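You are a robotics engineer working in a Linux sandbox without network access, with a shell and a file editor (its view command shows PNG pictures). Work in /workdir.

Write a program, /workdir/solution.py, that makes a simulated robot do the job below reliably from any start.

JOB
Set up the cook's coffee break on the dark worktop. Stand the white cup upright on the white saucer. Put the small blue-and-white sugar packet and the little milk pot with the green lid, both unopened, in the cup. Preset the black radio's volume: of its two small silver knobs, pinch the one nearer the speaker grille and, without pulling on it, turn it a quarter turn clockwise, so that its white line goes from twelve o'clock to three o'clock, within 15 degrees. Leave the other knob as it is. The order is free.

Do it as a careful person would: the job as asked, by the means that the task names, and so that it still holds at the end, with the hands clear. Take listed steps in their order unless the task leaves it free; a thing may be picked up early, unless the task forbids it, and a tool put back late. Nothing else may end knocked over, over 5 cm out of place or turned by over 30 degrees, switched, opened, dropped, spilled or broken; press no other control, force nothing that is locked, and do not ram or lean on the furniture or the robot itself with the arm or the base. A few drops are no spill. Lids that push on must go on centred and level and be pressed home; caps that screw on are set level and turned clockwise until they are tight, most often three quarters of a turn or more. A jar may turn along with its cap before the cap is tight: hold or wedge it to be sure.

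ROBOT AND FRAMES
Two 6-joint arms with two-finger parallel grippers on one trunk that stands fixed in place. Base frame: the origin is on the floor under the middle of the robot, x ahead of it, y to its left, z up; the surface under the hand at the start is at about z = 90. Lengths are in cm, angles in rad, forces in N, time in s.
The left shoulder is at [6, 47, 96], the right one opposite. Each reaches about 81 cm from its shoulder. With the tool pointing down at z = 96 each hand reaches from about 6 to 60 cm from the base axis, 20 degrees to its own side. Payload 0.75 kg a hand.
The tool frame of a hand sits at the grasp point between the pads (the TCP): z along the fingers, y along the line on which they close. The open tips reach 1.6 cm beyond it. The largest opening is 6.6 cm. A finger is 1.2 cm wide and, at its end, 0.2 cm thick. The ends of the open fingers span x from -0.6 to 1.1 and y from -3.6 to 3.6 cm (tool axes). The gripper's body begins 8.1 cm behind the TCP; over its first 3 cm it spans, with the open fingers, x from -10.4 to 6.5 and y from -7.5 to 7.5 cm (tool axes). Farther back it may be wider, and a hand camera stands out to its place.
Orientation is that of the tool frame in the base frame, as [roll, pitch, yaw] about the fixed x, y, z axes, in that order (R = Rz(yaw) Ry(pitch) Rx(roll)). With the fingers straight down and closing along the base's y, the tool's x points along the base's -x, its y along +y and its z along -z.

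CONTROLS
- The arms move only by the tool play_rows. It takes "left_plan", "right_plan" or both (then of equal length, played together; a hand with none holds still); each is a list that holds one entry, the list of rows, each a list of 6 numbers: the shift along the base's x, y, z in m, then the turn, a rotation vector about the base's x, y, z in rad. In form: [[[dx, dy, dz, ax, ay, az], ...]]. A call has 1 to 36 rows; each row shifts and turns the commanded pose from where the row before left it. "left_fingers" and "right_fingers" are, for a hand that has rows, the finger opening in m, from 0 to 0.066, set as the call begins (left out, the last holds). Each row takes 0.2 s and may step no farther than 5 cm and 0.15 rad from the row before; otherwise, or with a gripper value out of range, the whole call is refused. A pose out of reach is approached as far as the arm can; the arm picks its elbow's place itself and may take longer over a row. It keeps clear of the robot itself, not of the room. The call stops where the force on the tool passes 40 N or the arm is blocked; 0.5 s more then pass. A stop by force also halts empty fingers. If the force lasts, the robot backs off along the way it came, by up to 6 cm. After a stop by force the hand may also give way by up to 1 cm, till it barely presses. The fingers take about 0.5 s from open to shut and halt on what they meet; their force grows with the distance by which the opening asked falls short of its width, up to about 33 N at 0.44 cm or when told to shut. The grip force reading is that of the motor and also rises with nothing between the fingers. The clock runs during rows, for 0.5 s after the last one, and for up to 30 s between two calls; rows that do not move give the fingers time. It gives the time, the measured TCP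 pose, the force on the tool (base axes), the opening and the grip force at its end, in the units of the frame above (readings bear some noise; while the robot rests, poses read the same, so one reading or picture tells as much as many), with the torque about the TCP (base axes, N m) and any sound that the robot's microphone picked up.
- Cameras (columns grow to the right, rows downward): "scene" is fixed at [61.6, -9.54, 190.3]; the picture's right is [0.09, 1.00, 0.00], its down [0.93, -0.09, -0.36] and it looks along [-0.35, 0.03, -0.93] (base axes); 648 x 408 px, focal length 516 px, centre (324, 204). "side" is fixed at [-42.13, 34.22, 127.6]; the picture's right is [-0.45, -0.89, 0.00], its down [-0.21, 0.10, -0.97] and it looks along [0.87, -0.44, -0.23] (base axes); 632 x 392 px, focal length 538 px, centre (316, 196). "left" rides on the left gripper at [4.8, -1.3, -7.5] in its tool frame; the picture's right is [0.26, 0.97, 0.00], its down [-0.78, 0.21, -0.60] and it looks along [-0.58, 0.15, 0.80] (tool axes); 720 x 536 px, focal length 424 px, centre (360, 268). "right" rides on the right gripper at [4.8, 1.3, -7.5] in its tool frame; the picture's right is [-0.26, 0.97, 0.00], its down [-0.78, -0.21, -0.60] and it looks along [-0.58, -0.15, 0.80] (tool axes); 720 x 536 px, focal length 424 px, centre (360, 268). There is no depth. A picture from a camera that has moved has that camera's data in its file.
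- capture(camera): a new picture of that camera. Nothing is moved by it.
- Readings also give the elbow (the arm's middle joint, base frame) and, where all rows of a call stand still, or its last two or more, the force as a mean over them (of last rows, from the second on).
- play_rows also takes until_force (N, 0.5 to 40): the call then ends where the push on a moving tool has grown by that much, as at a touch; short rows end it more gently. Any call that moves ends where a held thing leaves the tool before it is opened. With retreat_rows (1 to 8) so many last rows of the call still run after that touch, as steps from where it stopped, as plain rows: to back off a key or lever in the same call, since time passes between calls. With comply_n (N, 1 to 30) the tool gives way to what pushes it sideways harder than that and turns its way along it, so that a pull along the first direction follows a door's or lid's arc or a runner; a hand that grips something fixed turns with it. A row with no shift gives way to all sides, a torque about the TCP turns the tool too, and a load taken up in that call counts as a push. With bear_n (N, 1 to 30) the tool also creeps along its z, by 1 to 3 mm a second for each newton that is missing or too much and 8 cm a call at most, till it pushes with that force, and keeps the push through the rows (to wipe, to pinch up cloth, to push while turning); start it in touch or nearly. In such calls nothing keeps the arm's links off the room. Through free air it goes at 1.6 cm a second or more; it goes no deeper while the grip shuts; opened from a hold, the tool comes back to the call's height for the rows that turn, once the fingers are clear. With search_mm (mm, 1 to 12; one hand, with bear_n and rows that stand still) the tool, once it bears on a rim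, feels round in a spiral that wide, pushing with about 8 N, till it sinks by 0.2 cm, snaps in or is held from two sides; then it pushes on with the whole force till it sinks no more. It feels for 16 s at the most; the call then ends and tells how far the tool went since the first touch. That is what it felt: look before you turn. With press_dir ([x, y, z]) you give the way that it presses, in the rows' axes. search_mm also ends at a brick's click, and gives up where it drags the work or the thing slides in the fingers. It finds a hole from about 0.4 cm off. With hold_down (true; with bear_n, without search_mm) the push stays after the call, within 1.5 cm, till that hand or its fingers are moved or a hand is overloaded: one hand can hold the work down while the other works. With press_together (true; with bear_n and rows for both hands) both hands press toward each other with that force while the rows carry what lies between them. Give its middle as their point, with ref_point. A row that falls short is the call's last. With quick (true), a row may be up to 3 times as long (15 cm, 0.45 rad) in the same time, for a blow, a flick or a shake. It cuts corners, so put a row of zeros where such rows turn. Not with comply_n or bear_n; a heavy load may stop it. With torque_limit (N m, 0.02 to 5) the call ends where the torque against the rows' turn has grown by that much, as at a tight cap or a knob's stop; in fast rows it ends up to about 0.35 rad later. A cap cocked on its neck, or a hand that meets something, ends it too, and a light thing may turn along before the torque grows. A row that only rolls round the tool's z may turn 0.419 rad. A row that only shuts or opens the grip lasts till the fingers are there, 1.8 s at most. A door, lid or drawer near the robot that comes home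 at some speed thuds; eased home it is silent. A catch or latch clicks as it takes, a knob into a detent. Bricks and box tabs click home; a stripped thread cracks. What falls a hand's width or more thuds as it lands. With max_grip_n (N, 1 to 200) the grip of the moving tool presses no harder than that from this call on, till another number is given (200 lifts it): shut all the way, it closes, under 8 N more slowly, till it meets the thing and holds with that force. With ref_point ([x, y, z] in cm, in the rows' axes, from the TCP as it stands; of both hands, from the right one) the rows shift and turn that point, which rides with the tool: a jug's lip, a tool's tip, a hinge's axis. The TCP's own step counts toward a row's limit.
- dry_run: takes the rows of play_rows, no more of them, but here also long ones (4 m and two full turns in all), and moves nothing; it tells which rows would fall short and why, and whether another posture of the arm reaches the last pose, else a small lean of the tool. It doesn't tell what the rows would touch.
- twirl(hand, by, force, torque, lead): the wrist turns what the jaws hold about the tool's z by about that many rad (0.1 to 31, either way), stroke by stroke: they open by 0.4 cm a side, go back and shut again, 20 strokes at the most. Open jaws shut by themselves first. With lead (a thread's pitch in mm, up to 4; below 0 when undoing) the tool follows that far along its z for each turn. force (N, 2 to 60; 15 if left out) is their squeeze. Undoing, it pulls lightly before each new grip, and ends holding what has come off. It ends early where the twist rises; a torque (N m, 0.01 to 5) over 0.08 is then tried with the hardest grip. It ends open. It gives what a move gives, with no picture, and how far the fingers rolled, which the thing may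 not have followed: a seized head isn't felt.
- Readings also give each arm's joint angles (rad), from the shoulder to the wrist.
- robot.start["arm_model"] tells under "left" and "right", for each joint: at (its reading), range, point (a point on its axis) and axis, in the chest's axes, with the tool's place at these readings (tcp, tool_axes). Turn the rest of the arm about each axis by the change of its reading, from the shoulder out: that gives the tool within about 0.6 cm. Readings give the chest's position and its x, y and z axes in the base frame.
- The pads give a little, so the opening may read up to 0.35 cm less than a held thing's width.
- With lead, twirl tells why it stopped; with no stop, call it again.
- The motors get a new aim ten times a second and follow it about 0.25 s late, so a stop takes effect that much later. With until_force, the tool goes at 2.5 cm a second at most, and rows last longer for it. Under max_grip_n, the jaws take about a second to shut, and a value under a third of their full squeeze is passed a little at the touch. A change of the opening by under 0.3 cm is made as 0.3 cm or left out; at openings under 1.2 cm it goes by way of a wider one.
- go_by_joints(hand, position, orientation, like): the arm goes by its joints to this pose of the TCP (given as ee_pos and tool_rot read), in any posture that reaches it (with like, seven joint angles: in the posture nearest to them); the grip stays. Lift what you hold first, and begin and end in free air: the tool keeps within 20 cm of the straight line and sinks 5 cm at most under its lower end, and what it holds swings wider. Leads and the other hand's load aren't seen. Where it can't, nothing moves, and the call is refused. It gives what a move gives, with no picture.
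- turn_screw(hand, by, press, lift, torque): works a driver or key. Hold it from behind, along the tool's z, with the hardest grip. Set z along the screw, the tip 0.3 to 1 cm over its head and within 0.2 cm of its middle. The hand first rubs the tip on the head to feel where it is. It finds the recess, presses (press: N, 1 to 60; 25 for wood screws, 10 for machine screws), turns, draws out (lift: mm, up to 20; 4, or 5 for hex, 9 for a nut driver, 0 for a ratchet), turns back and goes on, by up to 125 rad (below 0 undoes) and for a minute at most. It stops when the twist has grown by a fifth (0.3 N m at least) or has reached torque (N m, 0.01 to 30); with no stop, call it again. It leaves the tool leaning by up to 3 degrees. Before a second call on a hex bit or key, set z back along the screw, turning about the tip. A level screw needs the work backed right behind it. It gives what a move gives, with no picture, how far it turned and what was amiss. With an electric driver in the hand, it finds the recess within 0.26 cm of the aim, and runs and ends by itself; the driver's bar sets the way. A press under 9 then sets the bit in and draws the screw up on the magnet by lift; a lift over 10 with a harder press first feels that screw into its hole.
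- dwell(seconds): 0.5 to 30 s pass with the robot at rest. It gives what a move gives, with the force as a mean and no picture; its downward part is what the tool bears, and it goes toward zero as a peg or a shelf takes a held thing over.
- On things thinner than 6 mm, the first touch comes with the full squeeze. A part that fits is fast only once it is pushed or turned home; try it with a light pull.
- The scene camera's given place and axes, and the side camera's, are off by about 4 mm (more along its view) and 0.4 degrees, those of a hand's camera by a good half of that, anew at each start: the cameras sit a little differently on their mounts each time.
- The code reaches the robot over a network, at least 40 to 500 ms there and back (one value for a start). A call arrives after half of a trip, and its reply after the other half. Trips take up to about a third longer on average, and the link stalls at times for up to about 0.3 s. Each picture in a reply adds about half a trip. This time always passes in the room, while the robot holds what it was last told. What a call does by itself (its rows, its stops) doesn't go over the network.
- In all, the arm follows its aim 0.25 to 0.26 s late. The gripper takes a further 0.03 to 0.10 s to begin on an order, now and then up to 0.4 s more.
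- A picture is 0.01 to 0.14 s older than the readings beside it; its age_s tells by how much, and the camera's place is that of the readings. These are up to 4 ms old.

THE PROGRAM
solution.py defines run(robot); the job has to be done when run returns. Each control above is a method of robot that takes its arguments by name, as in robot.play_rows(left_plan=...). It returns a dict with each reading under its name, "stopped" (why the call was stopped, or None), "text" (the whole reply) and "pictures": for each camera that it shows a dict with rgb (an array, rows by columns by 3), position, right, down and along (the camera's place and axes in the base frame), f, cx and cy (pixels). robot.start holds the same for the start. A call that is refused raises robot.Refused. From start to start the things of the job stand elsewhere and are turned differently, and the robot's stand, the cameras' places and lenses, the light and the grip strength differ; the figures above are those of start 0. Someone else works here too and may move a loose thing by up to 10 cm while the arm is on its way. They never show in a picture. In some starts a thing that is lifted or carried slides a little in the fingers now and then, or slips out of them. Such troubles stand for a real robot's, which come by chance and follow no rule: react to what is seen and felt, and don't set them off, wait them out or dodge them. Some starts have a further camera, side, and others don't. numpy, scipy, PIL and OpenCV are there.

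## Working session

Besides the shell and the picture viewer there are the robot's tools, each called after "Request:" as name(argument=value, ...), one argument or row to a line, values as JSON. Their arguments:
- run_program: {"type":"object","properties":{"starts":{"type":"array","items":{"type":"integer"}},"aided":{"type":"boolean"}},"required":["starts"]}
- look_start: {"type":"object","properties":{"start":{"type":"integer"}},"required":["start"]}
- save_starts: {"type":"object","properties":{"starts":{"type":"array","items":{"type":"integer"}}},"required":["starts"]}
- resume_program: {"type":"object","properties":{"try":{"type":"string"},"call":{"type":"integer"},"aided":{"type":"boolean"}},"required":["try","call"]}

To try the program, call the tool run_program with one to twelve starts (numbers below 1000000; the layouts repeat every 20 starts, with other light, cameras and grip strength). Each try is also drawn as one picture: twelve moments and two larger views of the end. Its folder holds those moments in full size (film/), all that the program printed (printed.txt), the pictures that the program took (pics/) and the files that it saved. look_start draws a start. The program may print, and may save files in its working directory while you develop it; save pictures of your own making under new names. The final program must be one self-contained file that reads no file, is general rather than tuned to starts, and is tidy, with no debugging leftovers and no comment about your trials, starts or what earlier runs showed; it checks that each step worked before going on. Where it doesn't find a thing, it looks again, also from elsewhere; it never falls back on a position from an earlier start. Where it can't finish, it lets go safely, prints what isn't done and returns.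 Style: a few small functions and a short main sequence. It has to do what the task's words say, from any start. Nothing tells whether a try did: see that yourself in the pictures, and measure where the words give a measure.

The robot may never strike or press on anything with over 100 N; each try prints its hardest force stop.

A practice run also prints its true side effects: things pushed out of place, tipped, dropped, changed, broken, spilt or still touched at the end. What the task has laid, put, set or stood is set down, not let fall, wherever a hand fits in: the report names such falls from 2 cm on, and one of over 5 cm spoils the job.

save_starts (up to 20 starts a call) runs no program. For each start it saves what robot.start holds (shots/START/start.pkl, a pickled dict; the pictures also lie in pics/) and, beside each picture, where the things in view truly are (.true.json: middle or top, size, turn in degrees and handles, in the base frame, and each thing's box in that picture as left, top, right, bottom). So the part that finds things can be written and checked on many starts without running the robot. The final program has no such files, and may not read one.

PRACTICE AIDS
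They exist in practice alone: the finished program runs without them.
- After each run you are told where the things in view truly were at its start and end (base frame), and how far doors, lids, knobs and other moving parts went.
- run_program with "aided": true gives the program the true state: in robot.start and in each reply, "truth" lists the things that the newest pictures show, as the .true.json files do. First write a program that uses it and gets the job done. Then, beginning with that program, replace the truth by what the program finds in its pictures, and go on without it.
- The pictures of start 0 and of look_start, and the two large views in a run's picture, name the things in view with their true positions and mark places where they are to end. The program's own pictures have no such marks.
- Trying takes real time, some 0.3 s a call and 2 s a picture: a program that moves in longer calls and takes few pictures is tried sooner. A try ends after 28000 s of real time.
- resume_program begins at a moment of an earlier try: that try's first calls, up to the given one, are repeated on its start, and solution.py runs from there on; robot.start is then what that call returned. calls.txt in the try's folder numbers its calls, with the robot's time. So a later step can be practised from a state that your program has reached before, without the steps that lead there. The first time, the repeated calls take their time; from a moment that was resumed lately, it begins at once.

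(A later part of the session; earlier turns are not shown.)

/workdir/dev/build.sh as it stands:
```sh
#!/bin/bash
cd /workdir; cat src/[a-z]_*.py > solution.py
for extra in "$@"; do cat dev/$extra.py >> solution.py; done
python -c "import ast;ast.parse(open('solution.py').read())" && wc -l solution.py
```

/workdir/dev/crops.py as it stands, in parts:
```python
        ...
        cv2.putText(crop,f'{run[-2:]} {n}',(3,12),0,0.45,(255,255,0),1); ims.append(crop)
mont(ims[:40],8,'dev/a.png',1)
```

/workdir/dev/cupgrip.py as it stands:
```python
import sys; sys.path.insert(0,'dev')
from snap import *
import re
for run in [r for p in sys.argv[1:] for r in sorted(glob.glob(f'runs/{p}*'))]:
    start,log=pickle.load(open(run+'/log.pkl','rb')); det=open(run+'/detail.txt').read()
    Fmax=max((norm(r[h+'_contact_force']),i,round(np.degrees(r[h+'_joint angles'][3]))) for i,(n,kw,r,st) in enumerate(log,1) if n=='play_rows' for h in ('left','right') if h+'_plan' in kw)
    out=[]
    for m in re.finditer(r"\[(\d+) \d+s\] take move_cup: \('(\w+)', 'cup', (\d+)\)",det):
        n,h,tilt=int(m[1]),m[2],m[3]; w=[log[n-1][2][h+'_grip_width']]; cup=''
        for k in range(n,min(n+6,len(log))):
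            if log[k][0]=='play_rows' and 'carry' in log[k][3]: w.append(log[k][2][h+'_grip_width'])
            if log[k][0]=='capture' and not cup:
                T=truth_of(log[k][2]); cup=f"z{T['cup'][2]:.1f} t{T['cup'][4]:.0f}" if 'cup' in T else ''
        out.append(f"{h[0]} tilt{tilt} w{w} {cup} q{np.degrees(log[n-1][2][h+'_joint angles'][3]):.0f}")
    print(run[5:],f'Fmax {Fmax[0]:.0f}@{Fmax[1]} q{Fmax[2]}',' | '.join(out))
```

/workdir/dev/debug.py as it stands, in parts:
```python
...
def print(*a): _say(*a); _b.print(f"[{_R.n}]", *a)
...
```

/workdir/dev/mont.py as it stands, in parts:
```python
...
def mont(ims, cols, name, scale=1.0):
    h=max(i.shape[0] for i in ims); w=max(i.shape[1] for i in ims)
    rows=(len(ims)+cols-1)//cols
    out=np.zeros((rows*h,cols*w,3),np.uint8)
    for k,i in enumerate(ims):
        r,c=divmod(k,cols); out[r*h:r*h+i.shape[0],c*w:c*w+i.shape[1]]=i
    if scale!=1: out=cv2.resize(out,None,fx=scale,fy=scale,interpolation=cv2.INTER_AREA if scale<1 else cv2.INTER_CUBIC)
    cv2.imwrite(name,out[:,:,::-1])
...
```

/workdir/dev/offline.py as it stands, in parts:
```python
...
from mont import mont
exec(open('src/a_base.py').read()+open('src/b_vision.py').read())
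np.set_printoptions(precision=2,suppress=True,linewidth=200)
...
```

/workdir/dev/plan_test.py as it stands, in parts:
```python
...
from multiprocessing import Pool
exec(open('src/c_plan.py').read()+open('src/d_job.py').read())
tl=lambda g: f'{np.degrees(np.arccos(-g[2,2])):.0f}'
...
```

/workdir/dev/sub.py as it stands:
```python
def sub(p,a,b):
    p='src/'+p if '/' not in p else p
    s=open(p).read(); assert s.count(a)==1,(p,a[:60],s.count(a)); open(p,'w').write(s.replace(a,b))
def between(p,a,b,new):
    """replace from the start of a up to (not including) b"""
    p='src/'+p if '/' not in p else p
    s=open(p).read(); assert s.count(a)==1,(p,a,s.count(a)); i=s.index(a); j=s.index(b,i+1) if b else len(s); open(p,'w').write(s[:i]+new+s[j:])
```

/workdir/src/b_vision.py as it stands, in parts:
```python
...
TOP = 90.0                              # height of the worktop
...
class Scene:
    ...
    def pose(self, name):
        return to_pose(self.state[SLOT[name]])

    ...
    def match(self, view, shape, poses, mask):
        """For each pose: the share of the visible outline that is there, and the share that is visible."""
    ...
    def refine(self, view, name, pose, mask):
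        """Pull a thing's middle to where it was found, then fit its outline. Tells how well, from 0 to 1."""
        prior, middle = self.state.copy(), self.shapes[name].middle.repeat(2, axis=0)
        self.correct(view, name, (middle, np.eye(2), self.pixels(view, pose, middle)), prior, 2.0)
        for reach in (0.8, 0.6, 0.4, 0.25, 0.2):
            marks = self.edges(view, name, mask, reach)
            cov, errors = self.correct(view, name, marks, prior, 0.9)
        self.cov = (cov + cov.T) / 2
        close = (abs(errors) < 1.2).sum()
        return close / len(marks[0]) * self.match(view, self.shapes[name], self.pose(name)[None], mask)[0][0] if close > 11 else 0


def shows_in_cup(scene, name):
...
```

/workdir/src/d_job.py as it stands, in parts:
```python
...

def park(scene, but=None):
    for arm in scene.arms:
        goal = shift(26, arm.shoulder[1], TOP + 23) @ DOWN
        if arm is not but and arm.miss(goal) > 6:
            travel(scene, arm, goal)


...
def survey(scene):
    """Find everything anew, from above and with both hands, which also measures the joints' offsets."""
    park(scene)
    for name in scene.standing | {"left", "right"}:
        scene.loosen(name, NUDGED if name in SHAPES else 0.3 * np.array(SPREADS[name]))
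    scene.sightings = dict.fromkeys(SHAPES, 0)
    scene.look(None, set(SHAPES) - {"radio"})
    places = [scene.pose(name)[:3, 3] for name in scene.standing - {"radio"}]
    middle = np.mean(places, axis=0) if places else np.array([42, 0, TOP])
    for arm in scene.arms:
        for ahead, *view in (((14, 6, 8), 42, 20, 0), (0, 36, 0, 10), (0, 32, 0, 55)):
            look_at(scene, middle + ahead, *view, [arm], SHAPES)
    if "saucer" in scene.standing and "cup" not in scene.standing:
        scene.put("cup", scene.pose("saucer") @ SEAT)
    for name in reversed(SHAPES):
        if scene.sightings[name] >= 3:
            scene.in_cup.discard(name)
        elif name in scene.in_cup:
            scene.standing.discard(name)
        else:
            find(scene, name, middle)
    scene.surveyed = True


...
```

```bash
cd /workdir; python dev/cupgrip.py 013 014 015 019 020 2>&1 | cut -c1-210; cat dev/held.py | head -20
```

```text
013_start19 Fmax 33@26 q47 l tilt10 w[0.33, 0.33, 0.33] z92.5 t1 q62 | r tilt10 w[0.3, 0.3, 0.3] z93.1 t1 q64
013_start26 Fmax 31@70 q45 l tilt16 w[0.31, 0.31, 0.31] z92.5 t2 q112
013_start28 Fmax 28@99 q44 r tilt10 w[0.53, 0.53, 0.31, 0.31, 0.31] z91.0 t4 q65 | r tilt10 w[0.34, 0.34, 0.34, 0.34] z92.6 t2 q63
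013_start29 Fmax 31@32 q37 r tilt27 w[0.73, 0.73, 0.73] z92.7 t2 q57 | r tilt10 w[0.31, 0.31, 0.31] z93.2 t1 q67
013_start30 Fmax 28@64 q54 l tilt16 w[0.32, 0.32, 0.32] z93.2 t2 q124
013_start31 Fmax 30@73 q47 r tilt10 w[0.31, 0.31, 0.31] z92.9 t0 q60
013_start33 Fmax 30@67 q45 l tilt36 w[0.51, 0.51, 0.51, 0.51] z93.2 t5 q128
013_start34 Fmax 36@95 q36 r tilt36 w[0.79, 0.79, 0.79, 0.79, 0.79]  q45 | r tilt36 w[0.79, 0.79, 0.79, 0.79, 0.79]  q43
013_start35 Fmax 29@33 q50 r tilt27 w[0.7, 0.7, 0.7] z93.2 t1 q60
013_start36 Fmax 30@9 q46 r tilt10 w[0.3, 0.3, 0.3] z92.2 t3 q59
014_start27 Fmax 34@141 q43 l tilt10 w[0.55, 0.55, 0.55, 0.55] z94.1 t1 q72 | r tilt36 w[0.78, 0.78, 0.78, 0.78, 0.78] z93.5 t3 q51
014_start28 Fmax 30@24 q38 r tilt10 w[0.62, 0.59, 0.59, 0.59] z93.9 t1 q66
014_start32 Fmax 31@52 q45 r tilt27 w[0.38, 0.3, 0.3, 0.3] z92.3 t3 q61
014_start34 Fmax 29@133 q48 l tilt10 w[0.32, 0.32, 0.32, 0.32] z94.0 t1 q96 | r tilt10 w[0.32, 0.32, 0.32, 0.32] z93.7 t0 q62
014_start37 Fmax 28@56 q57 r tilt10 w[0.62, 0.62, 0.59, 0.59] z94.1 t1 q65
014_start38 Fmax 27@7 q53 r tilt10 w[0.62, 0.59, 0.59, 0.59] z93.9 t1 q67
015_start20 Fmax 38@123 q48 l tilt36 w[0.7, 0.7, 0.7, 0.7] z92.7 t5 q117 | r tilt10 w[0.3, 0.3, 0.3, 0.3] z93.7 t1 q69
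015_start21 Fmax 31@142 q54 r tilt27 w[0.49, 0.47, 0.43, 0.43] z94.1 t6 q64
015_start22 Fmax 26@97 q50 r tilt10 w[0.39, 0.39, 0.0]  q79 | r tilt10 w[0.62, 0.59, 0.59, 0.59] z94.1 t1 q98
015_start23 Fmax 30@64 q48 l tilt16 w[0.36, 0.31, 0.31, 0.31] z92.1 t4 q98 | r tilt10 w[0.62, 0.61, 0.61, 0.61] z94.2 t1 q77
015_start24 Fmax 27@65 q51 l tilt27 w[0.39, 0.36, 0.36, 0.36] z94.3 t1 q118
015_start25 Fmax 28@121 q55 l tilt10 w[0.32, 0.32, 0.32, 0.32] z94.1 t1 q65 | l tilt27 w[0.72, 0.64, 0.6, 0.6] z92.4 t6 q111 | r tilt10 w[0.32, 0.32, 0.32, 0.32] z93.1 t1 q61
015_start28 Fmax 29@101 q49 r tilt10 w[0.37, 0.37, 0.37, 0.37] z93.9 t4 q69 | r tilt10 w[0.31, 0.31, 0.31, 0.31] z94.0 t1 q65
015_start39 Fmax 29@65 q59 l tilt10 w[0.32, 0.32, 0.32, 0.32] z94.1 t1 q67 | l tilt10 w[0.32, 0.32, 0.32, 0.32] z93.9 t1 q105 | r tilt10 w[0.32, 0.32, 0.32, 0.32] z94.1 t1 q70
019_start45 Fmax 28@111 q52 l tilt27 w[0.66, 0.65, 0.65, 0.65] z94.2 t8 q81 | r tilt16 w[0.31, 0.31, 0.31, 0.31] z94.0 t1 q67
019_start48 Fmax 28@75 q43 r tilt10 w[0.59, 0.59, 0.59, 0.59] z93.8 t0 q64
019_start49 Fmax 25@159 q55 l tilt27 w[0.54, 0.54, 0.54, 0.54] z94.1 t0 q63 | r tilt10 w[0.3, 0.3, 0.3, 0.3] z93.9 t1 q65
019_start50 Fmax 25@95 q58 l tilt27 w[0.49, 0.49, 0.49, 0.49] z94.2 t1 q131
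019_start51 Fmax 30@84 q54 r tilt10 w[0.62, 0.62, 0.62, 0.62] z93.9 t1 q63
019_start52 Fmax 30@75 q55 r tilt27 w[0.32, 0.32, 0.32, 0.32] z94.0 t1 q58
020_start54 Fmax 31@130 q48 l tilt10 w[0.35, 0.32, 0.32, 0.32] z94.2 t1 q95 | r tilt10 w[0.3, 0.3, 0.3, 0.3] z93.8 t0 q63
020_start55 Fmax 29@45 q49 r tilt27 w[0.61, 0.61, 0.61, 0.61] z93.9 t1 q64
020_start56 Fmax 26@61 q54 r tilt10 w[0.61, 0.61, 0.61, 0.61] z94.1 t1 q61
020_start57 Fmax 30@51 q57 r tilt10 w[0.31, 0.31, 0.31, 0.31] z94.3 t1 q62
020_start58 Fmax 29@54 q56 r tilt10 w[0.6, 0.6, 0.6, 0.6] z94.0 t1 q67
020_start59 Fmax 29@10 q60 l tilt10 w[0.48, 0.48, 0.48, 0.48] z93.9 t0 q67 | l tilt10 w[0.56, 0.56, 0.56, 0.56] z94.2 t3 q111 | r tilt10 w[0.42, 0.42, 0.42, 0.42] z93.8 t2 q67
020_start60 Fmax 29@65 q59 l tilt10 w[0.3, 0.3, 0.3, 0.3] z94.1 t1 q100 | r tilt36 w[0.7, 0.7, 0.7, 0.7] z94.1 t1 q63
020_start61 Fmax 32@178 q54 r tilt36 w[0.32, 0.32, 0.0]  q56 | r tilt36 w[0.73, 0.73, 0.59, 0.59] z94.2 t1 q58
020_start62 Fmax 22@5 q59 r tilt10 w[0.32, 0.32, 0.32, 0.32] z94.1 t1 q80
020_start63 Fmax 26@111 q62 l tilt27 w[0.46, 0.46, 0.46, 0.46] z94.3 t1 q106
020_start64 Fmax 32@69 q52 l tilt27 w[0.56, 0.56, 0.56, 0.56] z94.4 t1 q118
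020_start66 Fmax 26@65 q54 l tilt27 w[0.66, 0.65, 0.65, 0.65] z94.2 t1 q120
import sys; sys.path.insert(0,'dev')
from snap import *
F=[]
for run in [r for p in sys.argv[1:] for r in sorted(glob.glob(f'runs/{p}*'))]:
    out=[]; start,log=pickle.load(open(run+'/log.pkl','rb'))
    for n,sc,arm,also,r,T,st in looks(run,'after'):
        if arm and len(arm.load)==16:
            name='sugar' if 'sugar' not in sc.in_cup else 'milk'
            t=[x for x in log[n-1][2].get('truth',[]) if name in x['name']]; c=truth_of(log[n-1][2]).get('cup',T['cup'])
            if t:
                p=np.array(t[0]['centre'])+np.r_[sc.pose('cup')[:2,3]-c[:2],0]
                out.append(f"{name[0]}{apply(inv(arm.pose),p[None])[0][2]-apply(np.eye(4),arm.load).mean(0)[2]:.1f}/{t[0]['tilt']}")
    print(run[5:],' '.join(out))
    for i,(n,kw,r,st) in enumerate(log,1):
        for h in ('left','right'):
            if h+'_plan' in kw and 'set_down' not in st: F.append((np.degrees(r[h+'_joint angles'][3]),norm(r[h+'_contact_force']),np.degrees(r[h+'_joint angles'][1])))
F=np.array(F)
for a in range(30,100,5):
    k=(F[:,0]>=a)&(F[:,0]<a+5)
    if k.any(): print(a,k.sum(),np.percentile(F[k,1],[50,90,100]).round())
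```

```bash
cd /workdir; sed -i 's/\btrial\b/imagined/g' src/c_plan.py src/d_job.py; python - <<'EOF'
import sys; sys.path.insert(0,'dev')
from sub import *
sub('b_vision.py','''        close = (abs(errors) < 1.2).sum()
        return close / len(marks[0]) * self.match(view, self.shapes[name], self.pose(name)[None], mask)[0][0] if close > 11 else 0
''','''        close = (abs(errors) < 1.2).sum()
        score, _ = self.match(view, self.shapes[name], self.pose(name)[None], mask)
        return score[0] * close / len(marks[0]) if close > 11 else 0
''')
sub('d_job.py','''def park(scene, but=None):
''','''WITHIN_REACH = np.array([42, 0, TOP])   # where the hands begin to search if nothing shows from above


def park(scene, but=None):
''')
sub('d_job.py','if places else np.array([42, 0, TOP])','if places else WITHIN_REACH')
EOF
dev/build.sh; awk 'length>120{print FILENAME":"FNR": "length}' solution.py; grep -n -E "open\(|pickle|truth|_say" solution.py; python -c "
import importlib.util as u; s=u.spec_from_file_location('s','solution.py'); m=u.module_from_spec(s); s.loader.exec_module(m); print(m.run)"; cp solution.py dev/solution_final1.py; rm -rf __pycache__
```

```text
1140 solution.py
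<function run at 0x7f7a647ae520>
```

Request:
run_program(
  starts=[100,101,102,103,104,105,106,107,108,109],
  aided=false,
)

```text
start 100: the program ran to its end; ended at 369 s after 143 calls; force stops 0; side effects: none; picture: runs/021_start100/film.png
truly, at the start (base frame, cm): coffee cup middle [44.5, 24.3, 93.3], turned -11.0 degrees; saucer by the waffle iron middle [43.2, -10.3, 90.9], turned 46.0 degrees; sugar cube pack middle [30.6, 20.2, 90.6], turned -15.0 degrees; milk portion middle [47.5, 13.2, 90.8], turned 127.0 degrees; radio volume knob middle [54.1, 9.8, 95.6], turned to 0.0 degrees (shut 0.0, open 270.0); radio middle [59.2, 15.0, 99.6], turned -90.0 degrees; radio tuning knob middle [54.1, 5.1, 95.6], turned to 0.0 degrees (shut 0.0, open 270.0); kettle switch middle [57.9, -26.0, 93.8], turned to 0.0 degrees (shut 0.0, open 14.0); kettle lid middle [68.9, -27.3, 111.5], turned to -0.0 degrees (shut 0.0, open 82.0); far cupboard left drawer middle [46.0, 34.5, 76.4], slid to 0.0 (shut 0.0, open 39.0)
truly, at the end (base frame, cm): coffee cup middle [45.0, -11.3, 94.1], turned -46.0 degrees; saucer by the waffle iron middle [43.2, -10.3, 90.9], turned 46.0 degrees; sugar cube pack middle [43.9, -9.9, 92.0], turned -102.0 degrees; milk portion middle [43.2, -10.4, 93.4], turned -169.0 degrees; radio volume knob middle [54.1, 9.7, 95.6], turned to 90.0 degrees (shut 0.0, open 270.0); kettle switch middle [57.9, -26.0, 93.8], turned to 0.0 degrees (shut 0.0, open 14.0)
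truly, parts that move: radio volume knob turns from 0 (shut) to 270 (open) degrees: 0 at the start, 0 to 90 on the way, 90 at the end; radio tuning knob turns from 0 (shut) to 270 (open) degrees: 0 at the start, 0 to 0 on the way, 0 at the end; kettle switch turns from 0 (shut) to 14 (open) degrees: 0 at the start, 0 to 0 on the way, 0 at the end; kettle lid turns from 0 (shut) to 82 (open) degrees: -0 at the start, -0 to -0 on the way, -0 at the end; far cupboard left drawer slides from 0 (shut) to 390 (open) mm: 0 at the start, 0 to 0 on the way, 0 at the end; far cupboard right drawer slides from 0 (shut) to 390 (open) mm: 0 at the start, 0 to 0 on the way, 0 at the end
The coffee break is set up.

start 101: the program ran to its end; ended at 330 s after 131 calls; force stops 0; side effects: none; picture: runs/021_start101/film.png
truly, at the start (base frame, cm): coffee cup middle [32.8, 8.2, 93.3], turned -26.0 degrees; saucer by the waffle iron middle [42.2, -19.5, 90.9], turned 173.0 degrees; sugar cube pack middle [39.1, -4.7, 90.6], turned -137.0 degrees; milk portion middle [46.3, 7.5, 90.8], turned 24.0 degrees; radio volume knob middle [54.1, -5.2, 95.6], turned to 0.0 degrees (shut 0.0, open 270.0); radio tuning knob middle [54.1, -9.9, 95.6], turned to 0.0 degrees (shut 0.0, open 270.0); radio middle [59.2, 0.0, 99.6], turned -90.0 degrees; radio cord middle [61.3, -17.4, 91.3]; far cupboard left drawer middle [46.0, 19.5, 76.4], slid to 0.0 (shut 0.0, open 39.0)
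truly, at the end (base frame, cm): coffee cup middle [43.8, -20.3, 94.1], turned -44.0 degrees; saucer by the waffle iron middle [42.2, -19.5, 90.9], turned 173.0 degrees; sugar cube pack middle [42.5, -18.9, 92.0], turned -168.0 degrees; milk portion middle [42.3, -18.4, 93.4], turned -1.0 degrees; radio volume knob middle [54.1, -5.2, 95.6], turned to 90.6 degrees (shut 0.0, open 270.0); kettle switch middle [57.9, -41.0, 93.8], turned to 0.0 degrees (shut 0.0, open 14.0); far cupboard right drawer middle [46.0, -39.1, 76.4], slid to 0.0 (shut 0.0, open 39.0); kettle lid middle [68.9, -42.4, 111.5], turned to -0.0 degrees (shut 0.0, open 82.0)
truly, parts that move: radio volume knob turns from 0 (shut) to 270 (open) degrees: 0 at the start, 0 to 90.6 on the way, 90.6 at the end; radio tuning knob turns from 0 (shut) to 270 (open) degrees: 0 at the start, 0 to 0 on the way, 0 at the end; far cupboard left drawer slides from 0 (shut) to 390 (open) mm: 0 at the start, 0 to 0 on the way, 0 at the end; far cupboard right drawer slides from 0 (shut) to 390 (open) mm: 0 at the start, 0 to 0 on the way, 0 at the end; kettle lid turns from 0 (shut) to 82 (open) degrees: -0 at the start, -0 to -0 on the way, -0 at the end; kettle switch turns from 0 (shut) to 14 (open) degrees: 0 at the start, 0 to 0 on the way, 0 at the end
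The coffee break is set up.

start 102: the program ran to its end; ended at 362 s after 141 calls; force stops 0; side effects: none; picture: runs/021_start102/film.png
truly, at the start (base frame, cm): coffee cup middle [31.2, -5.6, 93.3], turned 61.0 degrees; saucer by the waffle iron middle [35.9, -39.3, 90.9], turned 9.0 degrees; sugar cube pack middle [33.8, -16.7, 90.6], turned -126.0 degrees; milk portion middle [45.0, -10.2, 90.8], turned 156.0 degrees; radio volume knob middle [54.1, -20.2, 95.6], turned to 0.0 degrees (shut 0.0, open 270.0); radio tuning knob middle [54.1, -24.9, 95.6], turned to 0.0 degrees (shut 0.0, open 270.0); radio middle [59.2, -15.0, 99.6], turned -90.0 degrees; radio cord middle [61.3, -32.4, 91.3]; kettle switch middle [57.9, -56.0, 93.8], turned to 0.0 degrees (shut 0.0, open 14.0)
truly, at the end (base frame, cm): coffee cup middle [36.5, -38.1, 94.1], turned 67.0 degrees; saucer by the waffle iron middle [35.9, -39.3, 90.9], turned 9.0 degrees; sugar cube pack middle [36.0, -39.8, 92.0], turned -119.0 degrees; milk portion middle [36.1, -39.9, 93.4], turned 162.0 degrees; radio volume knob middle [54.1, -20.2, 95.6], turned to 90.1 degrees (shut 0.0, open 270.0); kettle switch middle [57.9, -56.0, 93.8], turned to 0.0 degrees (shut 0.0, open 14.0); radio tuning knob middle [54.1, -24.9, 95.6], turned to 0.0 degrees (shut 0.0, open 270.0); far cupboard right drawer middle [46.0, -54.1, 76.4], slid to 0.0 (shut 0.0, open 39.0); radio cord middle [61.3, -32.4, 91.3]; kettle lid middle [68.9, -57.4, 111.5], turned to -0.0 degrees (shut 0.0, open 82.0)
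truly, parts that move: radio volume knob turns from 0 (shut) to 270 (open) degrees: 0 at the start, 0 to 91.3 on the way, 90.1 at the end; radio tuning knob turns from 0 (shut) to 270 (open) degrees: 0 at the start, 0 to 0 on the way, 0 at the end; kettle switch turns from 0 (shut) to 14 (open) degrees: 0 at the start, 0 to 0 on the way, 0 at the end; far cupboard right drawer slides from 0 (shut) to 390 (open) mm: 0 at the start, 0 to 0 on the way, 0 at the end; kettle lid turns from 0 (shut) to 82 (open) degrees: -0 at the start, -0 to -0 on the way, -0 at the end; far cupboard left drawer slides from 0 (shut) to 390 (open) mm: 0 at the start, 0 to 0 on the way, 0 at the end
Looking again, since the sugar is not where it was
The coffee break is set up.

start 103: the program ran to its end; ended at 286 s after 119 calls; force stops 0; side effects: none; picture: runs/021_start103/film.png
truly, at the start (base frame, cm): coffee cup middle [44.1, 24.1, 93.3], turned 147.0 degrees; saucer by the waffle iron middle [34.6, -6.3, 90.9], turned -170.0 degrees; sugar cube pack middle [30.8, 11.8, 90.6], turned -132.0 degrees; milk portion middle [40.8, 13.9, 90.8], turned 86.0 degrees; radio volume knob middle [54.1, 9.8, 95.6], turned to 0.0 degrees (shut 0.0, open 270.0); radio middle [59.2, 15.0, 99.6], turned -90.0 degrees; radio tuning knob middle [54.1, 5.1, 95.6], turned to 0.0 degrees (shut 0.0, open 270.0); kettle switch middle [57.9, -26.0, 93.8], turned to 0.0 degrees (shut 0.0, open 14.0); kettle lid middle [68.9, -27.3, 111.5], turned to -0.0 degrees (shut 0.0, open 82.0)
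truly, at the end (base frame, cm): coffee cup middle [34.6, -5.5, 94.1], turned 104.0 degrees; saucer by the waffle iron middle [34.6, -6.3, 90.9], turned -170.0 degrees; sugar cube pack middle [35.3, -7.2, 92.0], turned -180.0 degrees; milk portion middle [34.7, -8.0, 93.4], turned -22.0 degrees; radio volume knob middle [54.2, 9.7, 95.6], turned to 90.4 degrees (shut 0.0, open 270.0); kettle switch middle [57.9, -26.0, 93.8], turned to 0.0 degrees (shut 0.0, open 14.0)
truly, parts that move: radio volume knob turns from 0 (shut) to 270 (open) degrees: 0 at the start, 0 to 90.4 on the way, 90.4 at the end; radio tuning knob turns from 0 (shut) to 270 (open) degrees: 0 at the start, 0 to 0 on the way, 0 at the end; kettle switch turns from 0 (shut) to 14 (open) degrees: 0 at the start, 0 to 0 on the way, 0 at the end; kettle lid turns from 0 (shut) to 82 (open) degrees: -0 at the start, -0 to -0 on the way, -0 at the end; far cupboard left drawer slides from 0 (shut) to 390 (open) mm: 0 at the start, 0 to 0 on the way, 0 at the end; far cupboard right drawer slides from 0 (shut) to 390 (open) mm: 0 at the start, 0 to 0 on the way, 0 at the end
The coffee break is set up.

start 104: the program ran to its end; ended at 434 s after 165 calls; force stops 0; side effects: none; picture: runs/021_start104/film.png
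truly, at the start (base frame, cm): coffee cup middle [43.6, 29.5, 93.3], turned 53.0 degrees; saucer by the waffle iron middle [40.4, -5.9, 90.9], turned -72.0 degrees; sugar cube pack middle [44.8, 17.1, 90.6], turned 83.0 degrees; milk portion middle [55.8, 19.5, 90.8], turned 102.0 degrees; radio volume knob middle [59.1, 14.8, 95.6], turned to 0.0 degrees (shut 0.0, open 270.0); radio middle [64.2, 20.0, 99.6], turned -90.0 degrees; radio tuning knob middle [59.1, 10.1, 95.6], turned to 0.0 degrees (shut 0.0, open 270.0)
truly, at the end (base frame, cm): coffee cup middle [42.0, -6.2, 94.1], turned -3.0 degrees; saucer by the waffle iron middle [40.4, -5.9, 90.9], turned -72.0 degrees; sugar cube pack middle [40.2, -6.4, 92.0], turned 98.0 degrees; milk portion middle [40.0, -6.5, 93.4], turned -150.0 degrees; radio volume knob middle [59.2, 14.6, 95.6], turned to 90.2 degrees (shut 0.0, open 270.0)
truly, parts that move: radio volume knob turns from 0 (shut) to 270 (open) degrees: 0 at the start, 0 to 90.3 on the way, 90.2 at the end; radio tuning knob turns from 0 (shut) to 270 (open) degrees: 0 at the start, 0 to 0 on the way, 0 at the end; far cupboard left drawer slides from 0 (shut) to 390 (open) mm: 0 at the start, 0 to 0 on the way, 0 at the end; kettle switch turns from 0 (shut) to 14 (open) degrees: 0 at the start, 0 to 0 on the way, 0 at the end; kettle lid turns from 0 (shut) to 82 (open) degrees: -0 at the start, -0 to -0 on the way, -0 at the end; far cupboard right drawer slides from 0 (shut) to 390 (open) mm: 0 at the start, 0 to 0 on the way, 0 at the end
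Looking again, since the cup does not show on the middle of the saucer
The coffee break is set up.

start 105: the program ran to its end; ended at 472 s after 176 calls; force stops 0; side effects: none; picture: runs/021_start105/film.png
truly, at the start (base frame, cm): coffee cup middle [45.4, 3.5, 93.3], turned -158.0 degrees; saucer by the waffle iron middle [43.2, -26.6, 90.9], turned -147.0 degrees; sugar cube pack middle [44.0, -6.6, 90.6], turned -66.0 degrees; milk portion middle [32.6, -0.3, 90.8], turned -81.0 degrees; radio volume knob middle [54.1, -10.2, 95.6], turned to 0.0 degrees (shut 0.0, open 270.0); radio tuning knob middle [54.1, -14.9, 95.6], turned to 0.0 degrees (shut 0.0, open 270.0); radio middle [59.2, -5.0, 99.6], turned -90.0 degrees; radio cord middle [61.3, -22.4, 91.3]
truly, at the end (base frame, cm): coffee cup middle [42.1, -26.9, 94.1], turned -180.0 degrees; saucer by the waffle iron middle [43.2, -26.6, 90.9], turned -147.0 degrees; sugar cube pack middle [43.4, -26.0, 93.1], turned -55.0 degrees; milk portion middle [44.1, -27.6, 92.8], turned -119.0 degrees; radio volume knob middle [54.2, -10.2, 95.6], turned to 90.5 degrees (shut 0.0, open 270.0); kettle switch middle [57.9, -46.0, 93.8], turned to 0.0 degrees (shut 0.0, open 14.0); far cupboard right drawer middle [46.0, -44.1, 76.4], slid to 0.0 (shut 0.0, open 39.0); kettle lid middle [68.9, -47.4, 111.5], turned to -0.0 degrees (shut 0.0, open 82.0); kettle middle [67.2, -49.6, 101.4], turned -125.0 degrees
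truly, parts that move: radio volume knob turns from 0 (shut) to 270 (open) degrees: 0 at the start, 0 to 90.5 on the way, 90.5 at the end; radio tuning knob turns from 0 (shut) to 270 (open) degrees: 0 at the start, 0 to 0 on the way, 0 at the end; kettle switch turns from 0 (shut) to 14 (open) degrees: 0 at the start, 0 to 0 on the way, 0 at the end; far cupboard right drawer slides from 0 (shut) to 390 (open) mm: 0 at the start, 0 to 0 on the way, 0 at the end; kettle lid turns from 0 (shut) to 82 (open) degrees: -0 at the start, -0 to -0 on the way, -0 at the end; far cupboard left drawer slides from 0 (shut) to 390 (open) mm: 0 at the start, 0 to 0 on the way, 0 at the end
Looking again, since the milk does not show in the cup
The coffee break is set up.

start 106: the program ran to its end; ended at 290 s after 123 calls; force stops 0; side effects: none; picture: runs/021_start106/film.png
truly, at the start (base frame, cm): coffee cup middle [39.0, 28.9, 93.3], turned 154.0 degrees; saucer by the waffle iron middle [36.0, -6.9, 90.9], turned -81.0 degrees; sugar cube pack middle [37.9, 18.6, 90.6], turned 174.0 degrees; milk portion middle [52.0, 19.5, 90.8], turned 72.0 degrees; radio volume knob middle [59.1, 14.8, 95.6], turned to 0.0 degrees (shut 0.0, open 270.0); radio middle [64.2, 20.0, 99.6], turned -90.0 degrees; radio tuning knob middle [59.1, 10.1, 95.6], turned to 0.0 degrees (shut 0.0, open 270.0); far cupboard left drawer middle [51.0, 39.5, 76.4], slid to 0.0 (shut 0.0, open 39.0)
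truly, at the end (base frame, cm): coffee cup middle [35.3, -6.1, 94.1], turned 137.0 degrees; saucer by the waffle iron middle [36.0, -6.9, 90.9], turned -81.0 degrees; sugar cube pack middle [36.3, -7.4, 92.0], turned 149.0 degrees; milk portion middle [36.5, -7.1, 93.4], turned -144.0 degrees; radio volume knob middle [59.0, 14.7, 95.6], turned to 89.4 degrees (shut 0.0, open 270.0)
truly, parts that move: radio volume knob turns from 0 (shut) to 270 (open) degrees: 0 at the start, 0 to 93.2 on the way, 89.4 at the end; radio tuning knob turns from 0 (shut) to 270 (open) degrees: 0 at the start, 0 to 0 on the way, 0 at the end; far cupboard left drawer slides from 0 (shut) to 390 (open) mm: 0 at the start, 0 to 0 on the way, 0 at the end; kettle switch turns from 0 (shut) to 14 (open) degrees: 0 at the start, 0 to 0 on the way, 0 at the end; far cupboard right drawer slides from 0 (shut) to 390 (open) mm: 0 at the start, 0 to 0 on the way, 0 at the end; kettle lid turns from 0 (shut) to 82 (open) degrees: -0 at the start, -0 to -0 on the way, -0 at the end
The coffee break is set up.

start 107: the program ran to its end; ended at 310 s after 130 calls; force stops 0; side effects: none; picture: runs/021_start107/film.png
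truly, at the start (base frame, cm): coffee cup middle [35.5, 6.1, 93.3], turned 91.0 degrees; saucer by the waffle iron middle [40.4, -24.3, 90.9], turned 40.0 degrees; sugar cube pack middle [32.1, -6.3, 90.6], turned 74.0 degrees; milk portion middle [49.5, 3.6, 90.8], turned 153.0 degrees; radio volume knob middle [54.1, -10.2, 95.6], turned to 0.0 degrees (shut 0.0, open 270.0); radio tuning knob middle [54.1, -14.9, 95.6], turned to 0.0 degrees (shut 0.0, open 270.0); radio middle [59.2, -5.0, 99.6], turned -90.0 degrees; radio cord middle [61.3, -22.4, 91.3]
truly, at the end (base frame, cm): coffee cup middle [41.1, -22.4, 94.1], turned 85.0 degrees; saucer by the waffle iron middle [40.4, -24.3, 90.9], turned 40.0 degrees; sugar cube pack middle [41.1, -23.9, 92.0], turned 45.0 degrees; milk portion middle [40.8, -23.8, 93.4], turned 149.0 degrees; radio volume knob middle [54.1, -10.2, 95.6], turned to 90.2 degrees (shut 0.0, open 270.0); kettle switch middle [57.9, -46.0, 93.8], turned to 0.0 degrees (shut 0.0, open 14.0); far cupboard right drawer middle [46.0, -44.1, 76.4], slid to 0.0 (shut 0.0, open 39.0); kettle lid middle [68.9, -47.4, 111.5], turned to -0.0 degrees (shut 0.0, open 82.0); kettle middle [67.2, -49.6, 101.4], turned -125.0 degrees
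truly, parts that move: radio volume knob turns from 0 (shut) to 270 (open) degrees: 0 at the start, 0 to 90.2 on the way, 90.2 at the end; radio tuning knob turns from 0 (shut) to 270 (open) degrees: 0 at the start, 0 to 0 on the way, 0 at the end; kettle switch turns from 0 (shut) to 14 (open) degrees: 0 at the start, 0 to 0 on the way, 0 at the end; far cupboard right drawer slides from 0 (shut) to 390 (open) mm: 0 at the start, 0 to 0 on the way, 0 at the end; kettle lid turns from 0 (shut) to 82 (open) degrees: -0 at the start, -0 to -0 on the way, -0 at the end; far cupboard left drawer slides from 0 (shut) to 390 (open) mm: 0 at the start, 0 to 0 on the way, 0 at the end
The coffee break is set up.

start 108: the program ran to its end; ended at 245 s after 114 calls; force stops 0; side effects: none; picture: runs/021_start108/film.png
truly, at the start (base frame, cm): coffee cup middle [37.9, -1.4, 93.3], turned 171.0 degrees; saucer by the waffle iron middle [39.0, -35.5, 90.9], turned 56.0 degrees; sugar cube pack middle [46.0, -12.1, 90.6], turned 179.0 degrees; milk portion middle [40.6, -14.6, 90.8], turned 109.0 degrees; radio volume knob middle [54.1, -15.2, 95.6], turned to 0.0 degrees (shut 0.0, open 270.0); radio tuning knob middle [54.1, -19.9, 95.6], turned to 0.0 degrees (shut 0.0, open 270.0); kettle switch middle [57.9, -51.0, 93.8], turned to 0.0 degrees (shut 0.0, open 14.0); radio cord middle [61.3, -27.4, 91.3]; kettle lid middle [68.9, -52.3, 111.5], turned to -0.0 degrees (shut 0.0, open 82.0); radio middle [59.2, -10.0, 99.6], turned -90.0 degrees; kettle middle [67.2, -54.6, 101.4], turned -125.0 degrees; radio plug middle [70.0, -32.0, 92.1], turned -89.0 degrees; far cupboard right drawer middle [46.0, -49.1, 76.4], slid to 0.0 (shut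 0.0, open 39.0)
truly, at the end (base frame, cm): coffee cup middle [37.3, -35.3, 94.1], turned 175.0 degrees; saucer by the waffle iron middle [39.0, -35.5, 90.9], turned 56.0 degrees; sugar cube pack middle [38.8, -35.1, 92.0], turned 70.0 degrees; milk portion middle [38.8, -34.7, 93.4], turned 140.0 degrees; radio volume knob middle [54.1, -15.2, 95.6], turned to 90.7 degrees (shut 0.0, open 270.0); kettle switch middle [57.9, -51.0, 93.8], turned to 0.0 degrees (shut 0.0, open 14.0); far cupboard right drawer middle [46.0, -49.1, 76.4], slid to 0.0 (shut 0.0, open 39.0); radio tuning knob middle [54.1, -19.9, 95.6], turned to 0.0 degrees (shut 0.0, open 270.0); kettle lid middle [68.9, -52.3, 111.5], turned to -0.0 degrees (shut 0.0, open 82.0); kettle middle [67.2, -54.6, 101.4], turned -125.0 degrees
truly, parts that move: radio volume knob turns from 0 (shut) to 270 (open) degrees: 0 at the start, 0 to 90.7 on the way, 90.7 at the end; radio tuning knob turns from 0 (shut) to 270 (open) degrees: 0 at the start, 0 to 0 on the way, 0 at the end; kettle switch turns from 0 (shut) to 14 (open) degrees: 0 at the start, 0 to 0 on the way, 0 at the end; kettle lid turns from 0 (shut) to 82 (open) degrees: -0 at the start, -0 to -0 on the way, -0 at the end; far cupboard right drawer slides from 0 (shut) to 390 (open) mm: 0 at the start, 0 to 0 on the way, 0 at the end; far cupboard left drawer slides from 0 (shut) to 390 (open) mm: 0 at the start, 0 to 0 on the way, 0 at the end
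The coffee break is set up.

start 109: the program ran to its end; ended at 344 s after 136 calls; force stops 0; side effects: none; picture: runs/021_start109/film.png
truly, at the start (base frame, cm): coffee cup middle [50.0, -1.9, 93.3], turned 179.0 degrees; saucer by the waffle iron middle [38.4, -35.5, 90.9], turned -175.0 degrees; sugar cube pack middle [49.2, -14.8, 90.6], turned 23.0 degrees; milk portion middle [38.0, -14.2, 90.8], turned 104.0 degrees; radio volume knob middle [59.1, -15.2, 95.6], turned to 0.0 degrees (shut 0.0, open 270.0); radio tuning knob middle [59.1, -19.9, 95.6], turned to 0.0 degrees (shut 0.0, open 270.0); radio middle [64.2, -10.0, 99.6], turned -90.0 degrees
truly, at the end (base frame, cm): coffee cup middle [36.3, -36.2, 94.1], turned -153.0 degrees; saucer by the waffle iron middle [38.4, -35.5, 90.9], turned -175.0 degrees; sugar cube pack middle [37.1, -35.4, 92.0], turned -103.0 degrees; milk portion middle [36.8, -36.0, 93.4], turned 160.0 degrees; radio volume knob middle [59.1, -15.2, 95.6], turned to 89.7 degrees (shut 0.0, open 270.0); kettle switch middle [62.9, -51.0, 93.8], turned to 0.0 degrees (shut 0.0, open 14.0); far cupboard right drawer middle [51.0, -49.1, 76.4], slid to 0.0 (shut 0.0, open 39.0)
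truly, parts that move: radio volume knob turns from 0 (shut) to 270 (open) degrees: 0 at the start, 0 to 89.7 on the way, 89.7 at the end; radio tuning knob turns from 0 (shut) to 270 (open) degrees: 0 at the start, 0 to 0 on the way, 0 at the end; kettle switch turns from 0 (shut) to 14 (open) degrees: 0 at the start, 0 to 0 on the way, 0 at the end; far cupboard right drawer slides from 0 (shut) to 390 (open) mm: 0 at the start, 0 to 0 on the way, 0 at the end; far cupboard left drawer slides from 0 (shut) to 390 (open) mm: 0 at the start, 0 to 0 on the way, 0 at the end; kettle lid turns from 0 (shut) to 82 (open) degrees: -0 at the start, -0 to -0 on the way, -0 at the end
The coffee break is set up.
```

```bash
cd /workdir; ls runs/021_start105 runs/021_start105/film; ls runs/021_start105/pics | tr '\n' ' '; echo; ls runs/021_start104/pics | tr '\n' ' '; cat dev/mont.py; sed -n 1,5p runs/021_start105/calls.txt
```

```text
runs/021_start105:
calls.txt
film
film.png
pics
printed.txt
solution.py

runs/021_start105/film:
00_0s.png
01_29s.png
02_48s.png
03_88s.png
04_102s.png
05_131s.png
06_157s.png
07_195s.png
08_238s.png
09_327s.png
10_383s.png
11_472s.png
000_left.json 000_left.png 000_right.json 000_right.png 000_scene.json 000_scene.png 000_side.json 000_side.png 001_left.json 001_left.png 002_right.json 002_right.png 005_scene.json 005_scene.png 008_left.json 008_left.png 010_left.json 010_left.png 013_left.json 013_left.png 018_right.json 018_right.png 020_right.json 020_right.png 023_right.json 023_right.png 028_left.json 028_left.png 031_left.json 031_left.png 040_left.json 040_left.png 041_scene.json 041_scene.png 055_left.json 055_left.png 057_left.json 057_left.png 061_left.json 061_left.png 067_left.json 067_left.png 071_left.json 071_left.png 077_left.json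 077_left.png 080_left.json 080_left.png 083_left.json 083_left.png 089_left.json 089_left.png 093_left.json 093_left.png 099_left.json 099_left.png 101_scene.json 101_scene.png 104_left.json 104_left.png 106_left.json 106_left.png 109_left.json 109_left.png 113_right.json 113_right.png 115_right.json 115_right.png 117_right.json 117_right.png 121_left.json 121_left.png 124_left.json 124_left.png 131_left.json 131_left.png 132_scene.json 132_scene.png 143_left.json 143_left.png 146_right.json 146_right.png 150_right.json 150_right.png 156_right.json 156_right.png 157_scene.json 157_scene.png 169_right.json 169_right.png 171_right.json 171_right.png 173_right.json 173_right.png 175_right.json 175_right.png 188_right.json 188_right.png 191_right.json 191_right.png 204_right.json 204_right.png 206_right.json 206_right.png 208_right.json 208_right.png 
000_left.json 000_left.png 000_right.json 000_right.png 000_scene.json 000_scene.png 000_side.json 000_side.png 001_left.json 001_left.png 002_right.json 002_right.png 005_scene.json 005_scene.png 008_left.json 008_left.png 010_left.json 010_left.png 013_left.json 013_left.png 017_right.json 017_right.png 019_right.json 019_right.png 022_right.json 022_right.png 027_left.json 027_left.png 030_left.json 030_left.png 040_left.json 040_left.png 044_left.json 044_left.png 051_left.json 051_left.png 055_left.json 055_left.png 059_left.json 059_left.png 067_left.json 067_left.png 071_left.json 071_left.png 077_left.json 077_left.png 080_left.json 080_left.png 083_left.json 083_left.png 091_left.json 091_left.png 092_scene.json 092_scene.png 105_left.json 105_left.png 109_right.json 109_right.png 111_scene.json 111_scene.png 114_left.json 114_left.png 116_left.json 116_left.png 119_left.json 119_left.png 123_right.json 123_right.png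 125_right.json 125_right.png 127_right.json 127_right.png 130_right.json 130_right.png 131_scene.json 131_scene.png 134_right.json 134_right.png 135_scene.json 135_scene.png 141_right.json 141_right.png 142_scene.json 142_scene.png 154_right.json 154_right.png 156_right.json 156_right.png 160_left.json 160_left.png 162_left.json 162_left.png 175_left.json 175_left.png 178_left.json 178_left.png 192_left.json 192_left.png 196_right.json 196_right.png 199_left.json 199_left.png import pickle, numpy as np, sys, cv2
def mont(ims, cols, name, scale=1.0):
    h=max(i.shape[0] for i in ims); w=max(i.shape[1] for i in ims)
    rows=(len(ims)+cols-1)//cols
    out=np.zeros((rows*h,cols*w,3),np.uint8)
    for k,i in enumerate(ims):
        r,c=divmod(k,cols); out[r*h:r*h+i.shape[0],c*w:c*w+i.shape[1]]=i
    if scale!=1: out=cv2.resize(out,None,fx=scale,fy=scale,interpolation=cv2.INTER_AREA if scale<1 else cv2.INTER_CUBIC)
    cv2.imwrite(name,out[:,:,::-1])
if __name__=='__main__':
    cam=sys.argv[1]; a,b=int(sys.argv[2]),int(sys.argv[3])
    ims=[]
    for s in range(a,b):
        d=pickle.load(open(f'shots/{s}/start.pkl','rb'))
        if cam in d['pictures']:
            im=d['pictures'][cam]['rgb'].copy(); cv2.putText(im,str(s),(5,25),0,0.9,(255,255,0),2); ims.append(im)
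    mont(ims,3,f'dev/m_{cam}_{a}.png')
1 0.2 s capture
2 0.6 s capture
3 6.4 s play_rows
4 6.6 s capture
5 22.8 s play_rows
```

View /workdir/runs/021_start105/film.png

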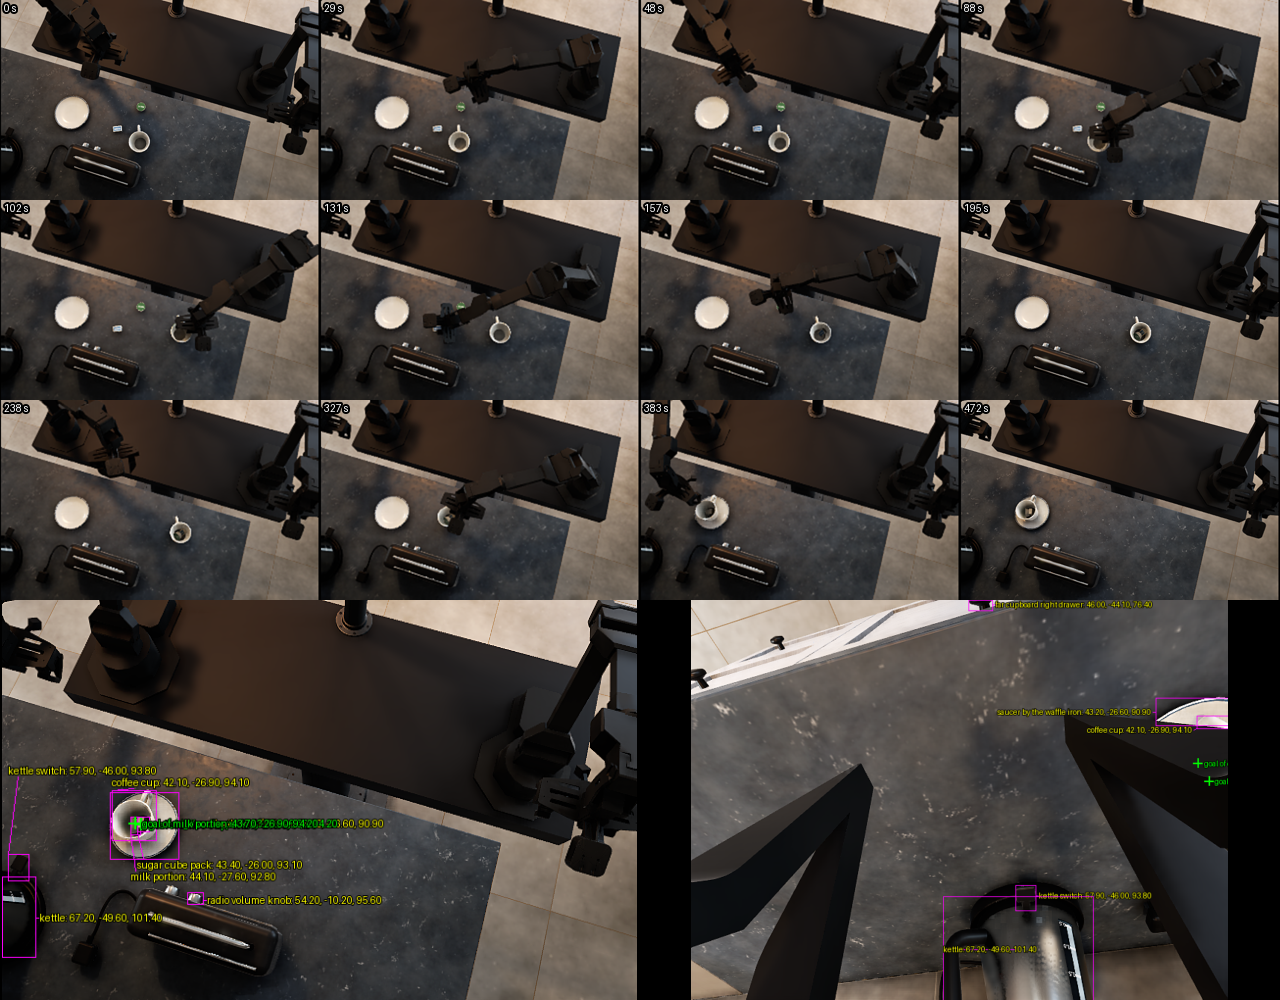

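```bash
cd /workdir; python - <<'EOF'
import sys; sys.path.insert(0,'dev')
from mont import *
ims=[]
for r,ns in (('105',['067_left','071_left','077_left','089_left','093_left','099_left','173_right','175_right','208_right']),):
    for n in ns:
        im=cv2.imread(f'runs/021_start{r}/pics/{n}.png')[:,:,::-1].copy(); cv2.putText(im,f'{r} {n}',(5,25),0,0.8,(255,255,0),2); ims.append(im)
mont(ims,3,'dev/a.png',0.62)
EOF
```

```text
(no output)
```

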